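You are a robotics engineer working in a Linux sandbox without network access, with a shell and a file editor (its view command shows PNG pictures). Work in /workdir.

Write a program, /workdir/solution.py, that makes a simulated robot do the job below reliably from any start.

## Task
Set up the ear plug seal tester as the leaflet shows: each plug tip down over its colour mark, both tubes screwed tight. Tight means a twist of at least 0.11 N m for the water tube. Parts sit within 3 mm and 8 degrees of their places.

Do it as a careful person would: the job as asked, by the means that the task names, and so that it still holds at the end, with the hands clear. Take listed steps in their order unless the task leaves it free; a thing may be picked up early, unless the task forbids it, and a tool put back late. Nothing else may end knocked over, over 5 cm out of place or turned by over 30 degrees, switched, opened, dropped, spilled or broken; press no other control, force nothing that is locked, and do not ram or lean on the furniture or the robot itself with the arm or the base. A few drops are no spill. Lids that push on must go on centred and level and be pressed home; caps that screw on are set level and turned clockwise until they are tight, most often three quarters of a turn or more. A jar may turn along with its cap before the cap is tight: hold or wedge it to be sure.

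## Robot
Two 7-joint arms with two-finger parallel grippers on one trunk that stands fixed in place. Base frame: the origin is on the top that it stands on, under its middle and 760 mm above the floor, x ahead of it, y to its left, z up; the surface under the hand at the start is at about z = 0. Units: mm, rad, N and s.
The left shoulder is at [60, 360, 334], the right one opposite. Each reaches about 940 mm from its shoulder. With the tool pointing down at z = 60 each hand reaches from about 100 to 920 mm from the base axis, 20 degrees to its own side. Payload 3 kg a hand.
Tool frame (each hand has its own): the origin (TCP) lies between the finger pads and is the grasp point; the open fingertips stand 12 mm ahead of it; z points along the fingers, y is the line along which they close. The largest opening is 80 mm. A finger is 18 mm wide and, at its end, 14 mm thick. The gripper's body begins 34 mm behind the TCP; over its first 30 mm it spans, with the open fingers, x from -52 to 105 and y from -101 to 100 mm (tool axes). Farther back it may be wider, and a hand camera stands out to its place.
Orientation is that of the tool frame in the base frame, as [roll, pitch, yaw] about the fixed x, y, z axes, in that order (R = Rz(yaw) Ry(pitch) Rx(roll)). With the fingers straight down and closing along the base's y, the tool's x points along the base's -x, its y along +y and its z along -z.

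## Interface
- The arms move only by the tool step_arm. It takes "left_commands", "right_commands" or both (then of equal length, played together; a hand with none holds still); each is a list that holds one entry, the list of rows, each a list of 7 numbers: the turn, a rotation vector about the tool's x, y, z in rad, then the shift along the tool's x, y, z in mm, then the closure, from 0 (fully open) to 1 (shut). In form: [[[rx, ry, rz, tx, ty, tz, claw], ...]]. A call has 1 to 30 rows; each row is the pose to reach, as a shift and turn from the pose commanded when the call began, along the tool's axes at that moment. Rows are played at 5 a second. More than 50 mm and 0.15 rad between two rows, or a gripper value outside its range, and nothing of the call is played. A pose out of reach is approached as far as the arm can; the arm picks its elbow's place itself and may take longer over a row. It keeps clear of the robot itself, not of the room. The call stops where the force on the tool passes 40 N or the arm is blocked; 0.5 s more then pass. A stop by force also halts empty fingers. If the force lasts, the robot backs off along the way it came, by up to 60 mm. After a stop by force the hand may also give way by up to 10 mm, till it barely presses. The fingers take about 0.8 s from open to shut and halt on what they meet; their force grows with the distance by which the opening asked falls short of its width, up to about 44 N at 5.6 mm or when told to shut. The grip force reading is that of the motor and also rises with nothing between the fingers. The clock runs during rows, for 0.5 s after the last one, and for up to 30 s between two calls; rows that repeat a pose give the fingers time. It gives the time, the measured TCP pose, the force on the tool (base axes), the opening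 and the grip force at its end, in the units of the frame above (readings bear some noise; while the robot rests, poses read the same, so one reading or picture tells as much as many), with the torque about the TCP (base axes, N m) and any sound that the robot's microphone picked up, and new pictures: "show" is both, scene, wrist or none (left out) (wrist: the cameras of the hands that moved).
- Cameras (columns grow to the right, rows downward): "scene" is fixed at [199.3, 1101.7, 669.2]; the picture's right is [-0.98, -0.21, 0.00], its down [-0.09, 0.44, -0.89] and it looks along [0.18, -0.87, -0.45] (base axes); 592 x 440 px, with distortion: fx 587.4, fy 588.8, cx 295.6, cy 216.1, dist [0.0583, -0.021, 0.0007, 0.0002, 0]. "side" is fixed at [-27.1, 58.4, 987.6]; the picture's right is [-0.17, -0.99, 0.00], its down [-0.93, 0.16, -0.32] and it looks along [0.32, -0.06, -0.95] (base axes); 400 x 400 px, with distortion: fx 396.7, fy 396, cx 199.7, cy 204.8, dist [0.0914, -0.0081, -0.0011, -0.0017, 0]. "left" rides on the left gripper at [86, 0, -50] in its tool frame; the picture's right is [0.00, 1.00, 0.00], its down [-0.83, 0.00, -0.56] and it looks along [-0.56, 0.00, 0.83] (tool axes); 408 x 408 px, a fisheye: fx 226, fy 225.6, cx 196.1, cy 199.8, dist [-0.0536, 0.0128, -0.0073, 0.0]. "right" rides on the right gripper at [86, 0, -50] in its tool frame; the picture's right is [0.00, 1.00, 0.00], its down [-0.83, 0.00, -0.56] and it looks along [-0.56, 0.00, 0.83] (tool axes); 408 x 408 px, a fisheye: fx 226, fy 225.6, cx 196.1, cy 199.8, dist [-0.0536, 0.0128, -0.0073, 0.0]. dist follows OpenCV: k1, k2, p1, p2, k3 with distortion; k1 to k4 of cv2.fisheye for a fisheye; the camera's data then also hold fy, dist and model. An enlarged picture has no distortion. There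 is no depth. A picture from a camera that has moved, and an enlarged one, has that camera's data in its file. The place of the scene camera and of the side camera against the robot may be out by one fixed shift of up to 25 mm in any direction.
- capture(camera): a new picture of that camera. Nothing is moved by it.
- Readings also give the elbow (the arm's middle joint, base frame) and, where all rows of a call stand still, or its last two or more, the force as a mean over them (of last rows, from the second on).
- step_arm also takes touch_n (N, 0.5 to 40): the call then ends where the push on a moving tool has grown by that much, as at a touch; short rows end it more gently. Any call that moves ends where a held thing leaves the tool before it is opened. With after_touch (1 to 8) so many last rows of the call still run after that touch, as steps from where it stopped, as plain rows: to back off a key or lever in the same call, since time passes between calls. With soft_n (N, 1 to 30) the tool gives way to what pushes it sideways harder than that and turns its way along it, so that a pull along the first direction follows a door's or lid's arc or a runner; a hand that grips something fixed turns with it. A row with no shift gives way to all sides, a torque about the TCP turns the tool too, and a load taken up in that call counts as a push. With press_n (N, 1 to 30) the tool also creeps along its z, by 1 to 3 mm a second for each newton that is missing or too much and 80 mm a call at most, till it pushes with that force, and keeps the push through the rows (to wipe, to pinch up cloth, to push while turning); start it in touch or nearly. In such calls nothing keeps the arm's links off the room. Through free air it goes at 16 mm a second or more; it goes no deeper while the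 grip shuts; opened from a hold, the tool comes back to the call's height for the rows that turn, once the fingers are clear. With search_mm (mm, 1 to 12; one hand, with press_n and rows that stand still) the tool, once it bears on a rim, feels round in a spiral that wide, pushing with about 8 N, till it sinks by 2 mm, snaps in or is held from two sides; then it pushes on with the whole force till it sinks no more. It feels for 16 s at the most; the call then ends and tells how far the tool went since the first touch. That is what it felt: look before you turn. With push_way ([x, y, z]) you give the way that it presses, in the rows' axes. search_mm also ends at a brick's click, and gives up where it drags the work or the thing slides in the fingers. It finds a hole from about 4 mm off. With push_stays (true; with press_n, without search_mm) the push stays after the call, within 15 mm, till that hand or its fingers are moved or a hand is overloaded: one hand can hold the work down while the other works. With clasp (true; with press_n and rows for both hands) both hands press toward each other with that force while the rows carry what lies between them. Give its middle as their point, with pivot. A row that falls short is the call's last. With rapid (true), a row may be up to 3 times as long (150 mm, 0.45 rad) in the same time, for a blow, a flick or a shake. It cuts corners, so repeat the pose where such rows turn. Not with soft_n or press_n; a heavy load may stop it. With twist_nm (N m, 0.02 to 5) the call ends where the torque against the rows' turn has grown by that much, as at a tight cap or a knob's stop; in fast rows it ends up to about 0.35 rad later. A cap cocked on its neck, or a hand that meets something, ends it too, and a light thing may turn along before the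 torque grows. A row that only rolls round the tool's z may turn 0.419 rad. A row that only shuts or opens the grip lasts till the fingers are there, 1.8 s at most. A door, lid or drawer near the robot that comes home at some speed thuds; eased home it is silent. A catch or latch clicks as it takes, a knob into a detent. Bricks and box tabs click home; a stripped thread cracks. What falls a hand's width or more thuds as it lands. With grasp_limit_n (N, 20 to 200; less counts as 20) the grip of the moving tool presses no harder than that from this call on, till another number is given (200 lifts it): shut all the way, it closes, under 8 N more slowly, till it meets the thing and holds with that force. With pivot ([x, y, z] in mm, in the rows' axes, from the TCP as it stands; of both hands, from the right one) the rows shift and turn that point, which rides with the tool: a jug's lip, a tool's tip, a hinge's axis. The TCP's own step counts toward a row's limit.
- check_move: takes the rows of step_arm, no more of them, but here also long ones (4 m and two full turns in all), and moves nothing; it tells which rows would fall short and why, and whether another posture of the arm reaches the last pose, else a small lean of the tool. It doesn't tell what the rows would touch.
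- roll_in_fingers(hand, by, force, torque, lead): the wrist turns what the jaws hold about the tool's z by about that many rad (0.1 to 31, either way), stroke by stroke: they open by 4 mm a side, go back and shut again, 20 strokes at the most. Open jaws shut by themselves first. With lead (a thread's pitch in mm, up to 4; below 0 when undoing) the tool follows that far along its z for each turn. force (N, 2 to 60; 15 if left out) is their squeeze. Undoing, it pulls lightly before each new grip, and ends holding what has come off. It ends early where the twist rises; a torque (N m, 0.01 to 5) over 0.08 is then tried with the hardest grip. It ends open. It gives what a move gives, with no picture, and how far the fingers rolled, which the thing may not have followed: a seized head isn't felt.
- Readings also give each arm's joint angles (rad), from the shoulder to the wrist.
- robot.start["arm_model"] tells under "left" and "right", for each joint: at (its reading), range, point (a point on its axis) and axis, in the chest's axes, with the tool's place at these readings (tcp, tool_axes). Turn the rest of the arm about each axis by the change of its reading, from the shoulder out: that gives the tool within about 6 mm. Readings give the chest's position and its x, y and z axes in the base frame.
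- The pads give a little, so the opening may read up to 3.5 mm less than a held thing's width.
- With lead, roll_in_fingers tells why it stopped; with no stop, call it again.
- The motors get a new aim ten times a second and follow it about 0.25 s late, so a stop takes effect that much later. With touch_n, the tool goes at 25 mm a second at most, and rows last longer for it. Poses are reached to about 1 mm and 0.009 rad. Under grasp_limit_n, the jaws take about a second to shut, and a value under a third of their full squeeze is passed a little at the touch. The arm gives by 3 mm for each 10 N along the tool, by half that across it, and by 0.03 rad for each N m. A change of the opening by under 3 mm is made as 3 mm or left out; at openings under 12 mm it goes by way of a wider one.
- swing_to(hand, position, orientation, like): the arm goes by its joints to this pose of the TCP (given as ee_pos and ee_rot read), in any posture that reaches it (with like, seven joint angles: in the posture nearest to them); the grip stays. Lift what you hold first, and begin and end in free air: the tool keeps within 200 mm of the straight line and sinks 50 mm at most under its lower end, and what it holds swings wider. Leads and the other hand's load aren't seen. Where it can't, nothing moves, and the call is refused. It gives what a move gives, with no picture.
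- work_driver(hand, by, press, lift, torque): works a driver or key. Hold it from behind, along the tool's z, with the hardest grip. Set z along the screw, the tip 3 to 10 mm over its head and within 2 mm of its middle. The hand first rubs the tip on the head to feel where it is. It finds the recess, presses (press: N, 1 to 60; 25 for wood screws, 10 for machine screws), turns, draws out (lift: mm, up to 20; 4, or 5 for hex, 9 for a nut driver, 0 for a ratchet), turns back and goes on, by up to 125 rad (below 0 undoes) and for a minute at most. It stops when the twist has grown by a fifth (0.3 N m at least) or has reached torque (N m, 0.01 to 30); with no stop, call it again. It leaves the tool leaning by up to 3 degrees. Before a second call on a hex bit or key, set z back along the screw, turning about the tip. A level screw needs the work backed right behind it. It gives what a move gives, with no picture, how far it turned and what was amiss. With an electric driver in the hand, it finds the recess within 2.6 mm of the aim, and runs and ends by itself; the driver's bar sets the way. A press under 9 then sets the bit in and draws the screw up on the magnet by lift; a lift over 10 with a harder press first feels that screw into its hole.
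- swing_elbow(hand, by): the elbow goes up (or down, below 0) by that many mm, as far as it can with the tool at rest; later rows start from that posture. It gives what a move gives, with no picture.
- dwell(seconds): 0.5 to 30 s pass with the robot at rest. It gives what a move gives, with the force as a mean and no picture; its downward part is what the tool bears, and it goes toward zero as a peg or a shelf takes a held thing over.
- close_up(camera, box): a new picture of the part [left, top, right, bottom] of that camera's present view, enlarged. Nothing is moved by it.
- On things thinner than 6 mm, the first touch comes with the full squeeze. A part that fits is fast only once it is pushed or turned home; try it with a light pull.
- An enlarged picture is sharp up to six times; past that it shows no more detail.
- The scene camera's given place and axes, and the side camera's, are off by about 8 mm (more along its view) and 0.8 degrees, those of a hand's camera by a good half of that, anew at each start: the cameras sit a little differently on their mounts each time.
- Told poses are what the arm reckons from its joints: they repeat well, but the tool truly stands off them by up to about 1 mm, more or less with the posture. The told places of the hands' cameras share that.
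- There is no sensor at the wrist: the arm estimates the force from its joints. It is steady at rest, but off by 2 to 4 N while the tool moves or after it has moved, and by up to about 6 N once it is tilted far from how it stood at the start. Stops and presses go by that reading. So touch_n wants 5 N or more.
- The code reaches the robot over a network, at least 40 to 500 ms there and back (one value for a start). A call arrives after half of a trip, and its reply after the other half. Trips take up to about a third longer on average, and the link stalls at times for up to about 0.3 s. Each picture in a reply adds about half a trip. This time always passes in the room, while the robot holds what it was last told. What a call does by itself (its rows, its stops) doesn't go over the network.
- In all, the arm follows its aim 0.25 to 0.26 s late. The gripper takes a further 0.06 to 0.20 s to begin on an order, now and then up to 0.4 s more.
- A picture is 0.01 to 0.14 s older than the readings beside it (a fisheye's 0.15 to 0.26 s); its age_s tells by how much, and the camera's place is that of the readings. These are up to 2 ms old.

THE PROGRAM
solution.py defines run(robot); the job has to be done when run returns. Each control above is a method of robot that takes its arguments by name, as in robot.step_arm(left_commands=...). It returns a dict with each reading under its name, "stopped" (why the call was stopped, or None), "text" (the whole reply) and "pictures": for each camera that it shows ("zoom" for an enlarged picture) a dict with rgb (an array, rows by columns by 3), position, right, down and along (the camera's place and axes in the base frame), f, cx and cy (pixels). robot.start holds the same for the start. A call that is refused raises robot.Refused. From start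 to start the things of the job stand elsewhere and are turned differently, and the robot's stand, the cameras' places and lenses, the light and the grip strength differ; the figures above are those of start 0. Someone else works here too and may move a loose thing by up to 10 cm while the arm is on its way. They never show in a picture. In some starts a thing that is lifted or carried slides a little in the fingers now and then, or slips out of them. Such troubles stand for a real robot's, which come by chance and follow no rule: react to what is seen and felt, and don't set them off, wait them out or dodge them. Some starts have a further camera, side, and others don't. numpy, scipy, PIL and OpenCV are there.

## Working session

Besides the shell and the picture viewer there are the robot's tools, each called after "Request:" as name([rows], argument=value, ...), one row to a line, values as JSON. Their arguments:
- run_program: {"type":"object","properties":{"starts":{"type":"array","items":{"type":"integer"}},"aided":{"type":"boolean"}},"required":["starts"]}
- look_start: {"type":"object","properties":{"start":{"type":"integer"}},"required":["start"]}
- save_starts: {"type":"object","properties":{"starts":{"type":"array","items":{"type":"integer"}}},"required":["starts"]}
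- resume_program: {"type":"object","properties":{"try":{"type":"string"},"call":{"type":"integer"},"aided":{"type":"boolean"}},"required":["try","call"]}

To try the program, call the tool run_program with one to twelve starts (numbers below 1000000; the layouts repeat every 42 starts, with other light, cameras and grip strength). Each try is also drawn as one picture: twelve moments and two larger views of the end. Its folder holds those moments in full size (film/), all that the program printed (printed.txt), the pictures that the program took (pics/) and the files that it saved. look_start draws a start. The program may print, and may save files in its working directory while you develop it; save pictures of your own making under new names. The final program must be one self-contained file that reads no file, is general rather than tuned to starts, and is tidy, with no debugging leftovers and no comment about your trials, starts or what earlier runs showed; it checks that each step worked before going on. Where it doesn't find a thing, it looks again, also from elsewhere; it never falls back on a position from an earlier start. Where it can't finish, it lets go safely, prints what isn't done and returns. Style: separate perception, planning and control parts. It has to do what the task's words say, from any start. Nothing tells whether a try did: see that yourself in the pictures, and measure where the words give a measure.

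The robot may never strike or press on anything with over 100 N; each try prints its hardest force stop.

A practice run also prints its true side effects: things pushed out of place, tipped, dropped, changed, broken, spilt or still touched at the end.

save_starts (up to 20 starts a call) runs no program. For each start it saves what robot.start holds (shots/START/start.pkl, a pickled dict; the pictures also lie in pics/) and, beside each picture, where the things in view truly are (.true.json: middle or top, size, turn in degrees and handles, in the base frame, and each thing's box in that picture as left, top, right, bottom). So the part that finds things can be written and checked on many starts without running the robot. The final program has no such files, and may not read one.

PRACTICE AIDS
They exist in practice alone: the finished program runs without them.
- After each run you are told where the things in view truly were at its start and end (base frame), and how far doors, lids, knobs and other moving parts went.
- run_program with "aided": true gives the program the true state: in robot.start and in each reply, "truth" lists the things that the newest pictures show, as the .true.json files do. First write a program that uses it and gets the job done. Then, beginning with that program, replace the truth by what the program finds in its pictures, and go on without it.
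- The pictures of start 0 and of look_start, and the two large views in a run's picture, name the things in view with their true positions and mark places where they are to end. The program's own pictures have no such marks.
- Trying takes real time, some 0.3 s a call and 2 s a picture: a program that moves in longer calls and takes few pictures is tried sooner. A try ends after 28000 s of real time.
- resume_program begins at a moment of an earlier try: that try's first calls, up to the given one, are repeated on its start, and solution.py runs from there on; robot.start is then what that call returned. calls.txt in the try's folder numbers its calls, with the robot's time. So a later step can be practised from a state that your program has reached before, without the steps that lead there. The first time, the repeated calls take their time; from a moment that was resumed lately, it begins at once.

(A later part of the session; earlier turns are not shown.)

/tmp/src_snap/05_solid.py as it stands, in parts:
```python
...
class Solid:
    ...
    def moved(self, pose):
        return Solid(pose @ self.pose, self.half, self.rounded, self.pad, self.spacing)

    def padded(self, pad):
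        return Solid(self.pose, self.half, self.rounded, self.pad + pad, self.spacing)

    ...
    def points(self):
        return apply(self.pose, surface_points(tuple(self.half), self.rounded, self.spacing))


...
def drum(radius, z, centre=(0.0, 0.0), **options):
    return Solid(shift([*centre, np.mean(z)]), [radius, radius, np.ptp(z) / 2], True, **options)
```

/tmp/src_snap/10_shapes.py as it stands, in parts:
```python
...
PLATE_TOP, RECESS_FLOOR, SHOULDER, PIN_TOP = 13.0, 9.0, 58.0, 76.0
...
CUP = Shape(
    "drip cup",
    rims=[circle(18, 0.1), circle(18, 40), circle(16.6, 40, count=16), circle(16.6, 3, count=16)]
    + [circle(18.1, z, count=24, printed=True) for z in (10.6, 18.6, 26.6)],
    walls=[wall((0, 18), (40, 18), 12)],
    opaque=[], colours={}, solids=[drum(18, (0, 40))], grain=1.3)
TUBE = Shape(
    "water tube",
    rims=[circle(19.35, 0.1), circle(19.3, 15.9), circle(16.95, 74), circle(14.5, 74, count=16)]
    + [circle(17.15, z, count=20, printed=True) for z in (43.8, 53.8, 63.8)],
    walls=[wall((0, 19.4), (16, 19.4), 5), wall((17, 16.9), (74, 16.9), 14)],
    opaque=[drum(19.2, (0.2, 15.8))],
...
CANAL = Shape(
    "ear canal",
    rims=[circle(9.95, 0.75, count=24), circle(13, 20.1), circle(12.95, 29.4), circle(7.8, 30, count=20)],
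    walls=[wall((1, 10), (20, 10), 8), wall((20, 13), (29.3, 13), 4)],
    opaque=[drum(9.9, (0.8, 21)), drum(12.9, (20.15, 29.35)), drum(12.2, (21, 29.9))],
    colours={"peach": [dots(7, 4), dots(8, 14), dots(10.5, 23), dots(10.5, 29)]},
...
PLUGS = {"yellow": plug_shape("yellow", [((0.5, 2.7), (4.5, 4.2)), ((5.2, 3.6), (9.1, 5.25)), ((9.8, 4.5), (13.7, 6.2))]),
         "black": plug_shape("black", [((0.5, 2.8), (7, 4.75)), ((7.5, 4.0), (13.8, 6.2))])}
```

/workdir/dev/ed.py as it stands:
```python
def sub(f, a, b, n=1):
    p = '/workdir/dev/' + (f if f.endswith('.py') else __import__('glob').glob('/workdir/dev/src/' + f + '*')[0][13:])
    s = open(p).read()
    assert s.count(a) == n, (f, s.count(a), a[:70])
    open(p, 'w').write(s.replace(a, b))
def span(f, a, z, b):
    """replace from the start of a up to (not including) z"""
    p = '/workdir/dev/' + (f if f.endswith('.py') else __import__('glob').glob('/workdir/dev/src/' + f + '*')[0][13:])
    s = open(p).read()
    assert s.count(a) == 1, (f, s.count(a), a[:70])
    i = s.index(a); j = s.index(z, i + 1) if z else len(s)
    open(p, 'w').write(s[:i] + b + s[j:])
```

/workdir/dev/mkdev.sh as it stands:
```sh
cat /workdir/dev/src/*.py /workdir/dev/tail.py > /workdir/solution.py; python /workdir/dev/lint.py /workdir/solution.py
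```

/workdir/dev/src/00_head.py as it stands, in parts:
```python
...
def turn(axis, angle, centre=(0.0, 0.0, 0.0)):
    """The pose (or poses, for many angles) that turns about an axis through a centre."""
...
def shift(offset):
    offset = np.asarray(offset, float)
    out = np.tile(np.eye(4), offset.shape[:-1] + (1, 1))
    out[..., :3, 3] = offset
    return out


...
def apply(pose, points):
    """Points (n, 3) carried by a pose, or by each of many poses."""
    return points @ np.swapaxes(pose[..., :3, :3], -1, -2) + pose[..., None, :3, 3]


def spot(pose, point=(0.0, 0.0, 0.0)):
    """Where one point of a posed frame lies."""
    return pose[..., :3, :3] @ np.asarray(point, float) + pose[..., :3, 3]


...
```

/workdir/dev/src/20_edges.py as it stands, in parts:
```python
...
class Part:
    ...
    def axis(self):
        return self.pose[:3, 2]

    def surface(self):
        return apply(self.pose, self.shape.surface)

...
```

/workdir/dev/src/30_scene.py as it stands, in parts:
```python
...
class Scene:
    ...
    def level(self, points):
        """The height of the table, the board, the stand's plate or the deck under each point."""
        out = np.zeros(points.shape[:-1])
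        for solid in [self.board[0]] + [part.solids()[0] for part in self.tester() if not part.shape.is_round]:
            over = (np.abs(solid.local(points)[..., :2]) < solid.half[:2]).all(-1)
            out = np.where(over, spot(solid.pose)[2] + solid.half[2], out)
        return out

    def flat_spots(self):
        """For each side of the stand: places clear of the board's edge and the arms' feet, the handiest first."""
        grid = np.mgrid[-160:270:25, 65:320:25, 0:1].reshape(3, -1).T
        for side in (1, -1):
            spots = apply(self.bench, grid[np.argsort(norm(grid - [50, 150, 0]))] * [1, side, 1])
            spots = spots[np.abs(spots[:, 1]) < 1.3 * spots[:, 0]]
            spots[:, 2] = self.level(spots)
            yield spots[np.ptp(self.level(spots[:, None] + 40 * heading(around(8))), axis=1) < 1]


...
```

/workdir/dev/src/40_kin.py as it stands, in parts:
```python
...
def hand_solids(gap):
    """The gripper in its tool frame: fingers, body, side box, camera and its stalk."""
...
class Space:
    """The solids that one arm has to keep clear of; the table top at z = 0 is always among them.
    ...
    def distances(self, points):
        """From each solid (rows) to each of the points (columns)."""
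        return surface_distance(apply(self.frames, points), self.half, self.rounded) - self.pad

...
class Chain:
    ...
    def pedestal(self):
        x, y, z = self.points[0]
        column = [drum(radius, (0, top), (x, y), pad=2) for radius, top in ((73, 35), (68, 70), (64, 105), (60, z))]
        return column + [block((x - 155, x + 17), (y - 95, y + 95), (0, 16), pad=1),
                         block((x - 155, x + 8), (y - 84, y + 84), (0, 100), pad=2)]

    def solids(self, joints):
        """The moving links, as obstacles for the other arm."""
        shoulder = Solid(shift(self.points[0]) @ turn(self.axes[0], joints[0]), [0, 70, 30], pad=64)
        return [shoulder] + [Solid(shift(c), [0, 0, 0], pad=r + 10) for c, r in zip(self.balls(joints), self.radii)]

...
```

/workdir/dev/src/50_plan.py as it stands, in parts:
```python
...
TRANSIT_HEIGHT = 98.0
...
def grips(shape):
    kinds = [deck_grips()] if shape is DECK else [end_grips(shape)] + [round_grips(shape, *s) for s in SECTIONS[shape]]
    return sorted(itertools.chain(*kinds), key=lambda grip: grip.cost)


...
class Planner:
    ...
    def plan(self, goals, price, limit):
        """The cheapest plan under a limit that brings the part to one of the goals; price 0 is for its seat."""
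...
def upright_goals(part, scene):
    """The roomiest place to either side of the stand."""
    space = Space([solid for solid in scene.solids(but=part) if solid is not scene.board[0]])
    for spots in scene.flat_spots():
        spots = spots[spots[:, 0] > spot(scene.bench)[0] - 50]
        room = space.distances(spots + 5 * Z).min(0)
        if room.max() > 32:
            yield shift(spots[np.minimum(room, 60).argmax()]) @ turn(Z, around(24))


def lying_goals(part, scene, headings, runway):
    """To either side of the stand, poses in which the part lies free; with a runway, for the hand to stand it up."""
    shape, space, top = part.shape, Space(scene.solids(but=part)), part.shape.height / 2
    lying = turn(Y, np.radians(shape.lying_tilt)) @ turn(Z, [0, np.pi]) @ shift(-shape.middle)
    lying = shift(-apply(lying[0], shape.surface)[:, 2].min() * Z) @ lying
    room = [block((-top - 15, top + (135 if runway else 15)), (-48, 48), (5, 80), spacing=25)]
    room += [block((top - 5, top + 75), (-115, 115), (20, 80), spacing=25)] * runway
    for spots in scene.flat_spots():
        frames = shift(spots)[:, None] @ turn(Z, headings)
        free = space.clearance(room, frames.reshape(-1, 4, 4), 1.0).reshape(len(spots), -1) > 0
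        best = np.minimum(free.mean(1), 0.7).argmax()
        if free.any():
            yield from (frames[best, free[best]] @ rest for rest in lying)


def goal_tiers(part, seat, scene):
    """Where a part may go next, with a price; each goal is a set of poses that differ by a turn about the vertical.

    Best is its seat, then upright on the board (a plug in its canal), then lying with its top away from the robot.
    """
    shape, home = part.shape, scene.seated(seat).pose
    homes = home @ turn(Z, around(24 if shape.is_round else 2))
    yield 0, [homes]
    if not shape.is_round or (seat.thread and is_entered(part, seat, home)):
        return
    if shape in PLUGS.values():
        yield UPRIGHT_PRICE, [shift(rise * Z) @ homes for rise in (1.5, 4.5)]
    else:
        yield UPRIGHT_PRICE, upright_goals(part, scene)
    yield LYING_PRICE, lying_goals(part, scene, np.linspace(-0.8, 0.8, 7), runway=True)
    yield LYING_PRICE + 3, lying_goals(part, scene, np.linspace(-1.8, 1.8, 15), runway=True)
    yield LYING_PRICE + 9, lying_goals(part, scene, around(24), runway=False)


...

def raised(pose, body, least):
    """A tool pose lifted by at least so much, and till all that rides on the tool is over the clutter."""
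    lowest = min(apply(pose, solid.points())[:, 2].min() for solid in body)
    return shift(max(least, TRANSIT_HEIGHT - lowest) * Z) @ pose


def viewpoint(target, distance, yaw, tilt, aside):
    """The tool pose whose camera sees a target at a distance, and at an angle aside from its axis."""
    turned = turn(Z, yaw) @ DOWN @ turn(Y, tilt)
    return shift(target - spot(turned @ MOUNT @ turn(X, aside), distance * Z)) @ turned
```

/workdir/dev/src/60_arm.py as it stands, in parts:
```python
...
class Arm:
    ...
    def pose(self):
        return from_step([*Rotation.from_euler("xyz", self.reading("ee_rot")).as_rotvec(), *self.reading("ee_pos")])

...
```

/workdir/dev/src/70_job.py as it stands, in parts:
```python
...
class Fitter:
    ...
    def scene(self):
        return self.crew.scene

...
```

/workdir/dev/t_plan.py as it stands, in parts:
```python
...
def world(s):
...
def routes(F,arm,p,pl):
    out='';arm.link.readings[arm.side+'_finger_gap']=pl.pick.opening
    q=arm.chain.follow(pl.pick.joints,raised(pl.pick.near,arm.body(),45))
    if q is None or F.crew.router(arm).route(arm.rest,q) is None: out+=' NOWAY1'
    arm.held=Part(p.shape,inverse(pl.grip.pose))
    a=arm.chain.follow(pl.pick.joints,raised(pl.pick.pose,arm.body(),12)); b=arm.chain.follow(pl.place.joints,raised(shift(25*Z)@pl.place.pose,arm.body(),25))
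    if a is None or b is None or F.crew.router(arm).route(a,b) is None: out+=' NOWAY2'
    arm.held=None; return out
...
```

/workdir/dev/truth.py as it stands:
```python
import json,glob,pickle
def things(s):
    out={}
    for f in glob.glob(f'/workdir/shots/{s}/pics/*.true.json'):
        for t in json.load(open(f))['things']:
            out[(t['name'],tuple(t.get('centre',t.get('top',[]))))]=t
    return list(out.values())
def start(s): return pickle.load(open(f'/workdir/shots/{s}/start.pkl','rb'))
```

View /workdir/tmp/a.png

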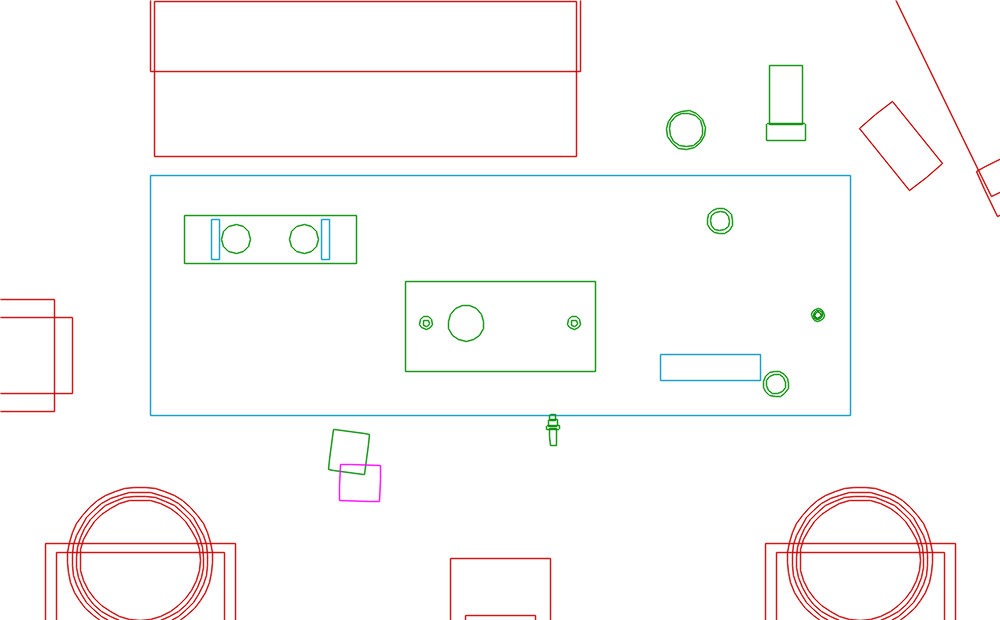

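```bash
cd /workdir/dev && export OMP_NUM_THREADS=1; python - <<'E'
from ed import *
sub('30','''            spots = spots[np.abs(spots[:, 1]) < 1.3 * spots[:, 0]]
''','')
sub('30',"places clear of the board's edge and the arms' feet, the","places clear of the board's edge, the")
sub('30','-160:270:25, 65:320:25','-35:250:25, 115:320:25')
sub('50','''        spots = spots[spots[:, 0] > spot(scene.bench)[0] - 50]
''','')
span('50','def lying_goals','    for spots in scene.flat_spots():\n        frames','''def lying_poses(shape):
    """A round shape lying over the origin with its top toward x, rolled either way."""
    poses = turn(Y, np.radians(shape.lying_tilt)) @ turn(Z, [0, np.pi]) @ shift(-shape.middle)
    return shift(-lowest(shape.solids, poses[0]) * Z) @ poses


@functools.cache
def righting_hand(shape):
    """The room that the hand needs to take a shape, lying over the origin, so that it can be stood up."""
    upright = shift(SHOULDER * Z * (shape in PLUGS.values()))
    for grip, lying in itertools.product(grips(shape), lying_poses(shape)):
        hand = hand_solids(grip.width + 18)
        if min(lowest(hand, pose @ grip.pose) for pose in (lying, upright)) > 1.5:
            return [solid.moved(lying @ grip.pose) for solid in hand]


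def lying_goals(part, scene, headings, hand):
    """To either side of the stand, poses in which the part lies free, with room for a hand."""
    shape, lying = part.shape, lying_poses(part.shape)
    space = Space([solid.padded(6 * (solid is not scene.board[0])) for solid in scene.solids(but=part)])
    room = [drum(shape.height / 2 + 20, (5, 80), spacing=20)] + hand
''')
sub('50',', runway=True)',', righting_hand(shape))',2)
sub('50',', runway=False)',', [])')
span('50','def raised(','def viewpoint','''def lowest(solids, pose):
    return min(apply(pose, solid.points())[:, 2].min() - solid.pad for solid in solids)


def raised(pose, body, least):
    """A tool pose lifted by at least so much, and till all that rides on the tool is over the clutter."""
    return shift(max(least, TRANSIT_HEIGHT - lowest(body, pose)) * Z) @ pose


''')
E
sh mkdev.sh; python -c "
from lib import *
for s in (CUP,CANAL,TUBE,PLUGS['yellow']): H=righting_hand(s); print(s.name,H[4].pose[:3,2],spot(H[6].pose),lowest(H,np.eye(4)))"; timeout 570 python t_plan.py 2 36 37 24 29 11 28 40
```

```text
drip cup [-0.72  0.   -0.69] [  6.07   0.   127.45] 1.7946903613249177
ear canal [-0.72  0.   -0.69] [  0.37   0.   127.74] 2.0878064383402837
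water tube [-0.75  0.   -0.67] [ 15.63   0.   131.43] 2.8628619130779924
yellow plug [-0.68  0.   -0.73] [ -7.34   0.   125.71] 1.7778156746417295
2 ear canal [131. -89.  12.] t84 lL12.4 lL11.4 rU5.5 rF1.9 10s
2 water tube [  77. -245.   18.] t92 lL21.8 rU5.0 rF0.8 17s
37 drip cup [218. 389.  18.] t90 lL26.2 lU5.3 rF0.8 12s
24 drip cup [158. 262.  18.] t90 rL16.3 rU5.8 rF1.2 12s
29 ear canal [ 466. -124.   12.] t84 lL15.8 rU5.6 rF1.7 12s
done
```

```bash
cd /workdir/dev && export OMP_NUM_THREADS=1; cat > t_drop.py <<'E'
from t_plan import *
def case(n):
    rng=np.random.default_rng(n); s=n%42; F=world(s); sc=F.scene; k=int(rng.integers(9)); seat=F.seats[k]
    for st in F.seats[:k+1]:
        ps=[p for p in sc.loose if p.shape is st.shape]
        if not ps: return None
        p=ps[0]; sc.loose.remove(p)
    sc.filled=F.seats[:k]; sh=seat.shape; sp=Space([x for x in sc.solids() if x is not sc.board[0]]+F.crew.arms[0].chain.pedestal()+F.crew.arms[1].chain.pedestal())
    for _ in range(200):
        f=rng.choice([0,rng.random()]); c=(1-f)*p.middle+f*spot(sc.stand)+rng.normal(0,45,3); c[2]=sc.level(c)
        P=shift(c)@turn(Z,rng.uniform(-3.14,3.14))@(lying_poses(sh)[0] if sh.is_round else np.eye(4)); q=Part(sh,P)
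        if np.ptp(sc.level(q.surface()))>1 and c[2]<5: continue
        if sp.distances(q.surface()).min()>-2: sc.loose.append(q); return F,q,seat
def job(n):
    c=case(n)
    if not c: return ''
    F,q,seat=c; d=f'{n} {q.shape.name} {(q.middle-spot(F.scene.stand)).round()} h{np.degrees(np.arctan2(q.axis[1],q.axis[0])):.0f}'
    try: arm,p,pl=F.plan([q],seat,F.crew.arms); F.scene.loose.remove(q); return d+' %.1f'%pl.cost+routes(F,arm,p,pl)
    except Setback: return d+' NONE'
if __name__=='__main__':
    for n in range(160): print(job(n),flush=True)
E
nohup nice python t_drop.py > ../tmp/drop.txt 2>&1 &
```

```text
(no output)
```

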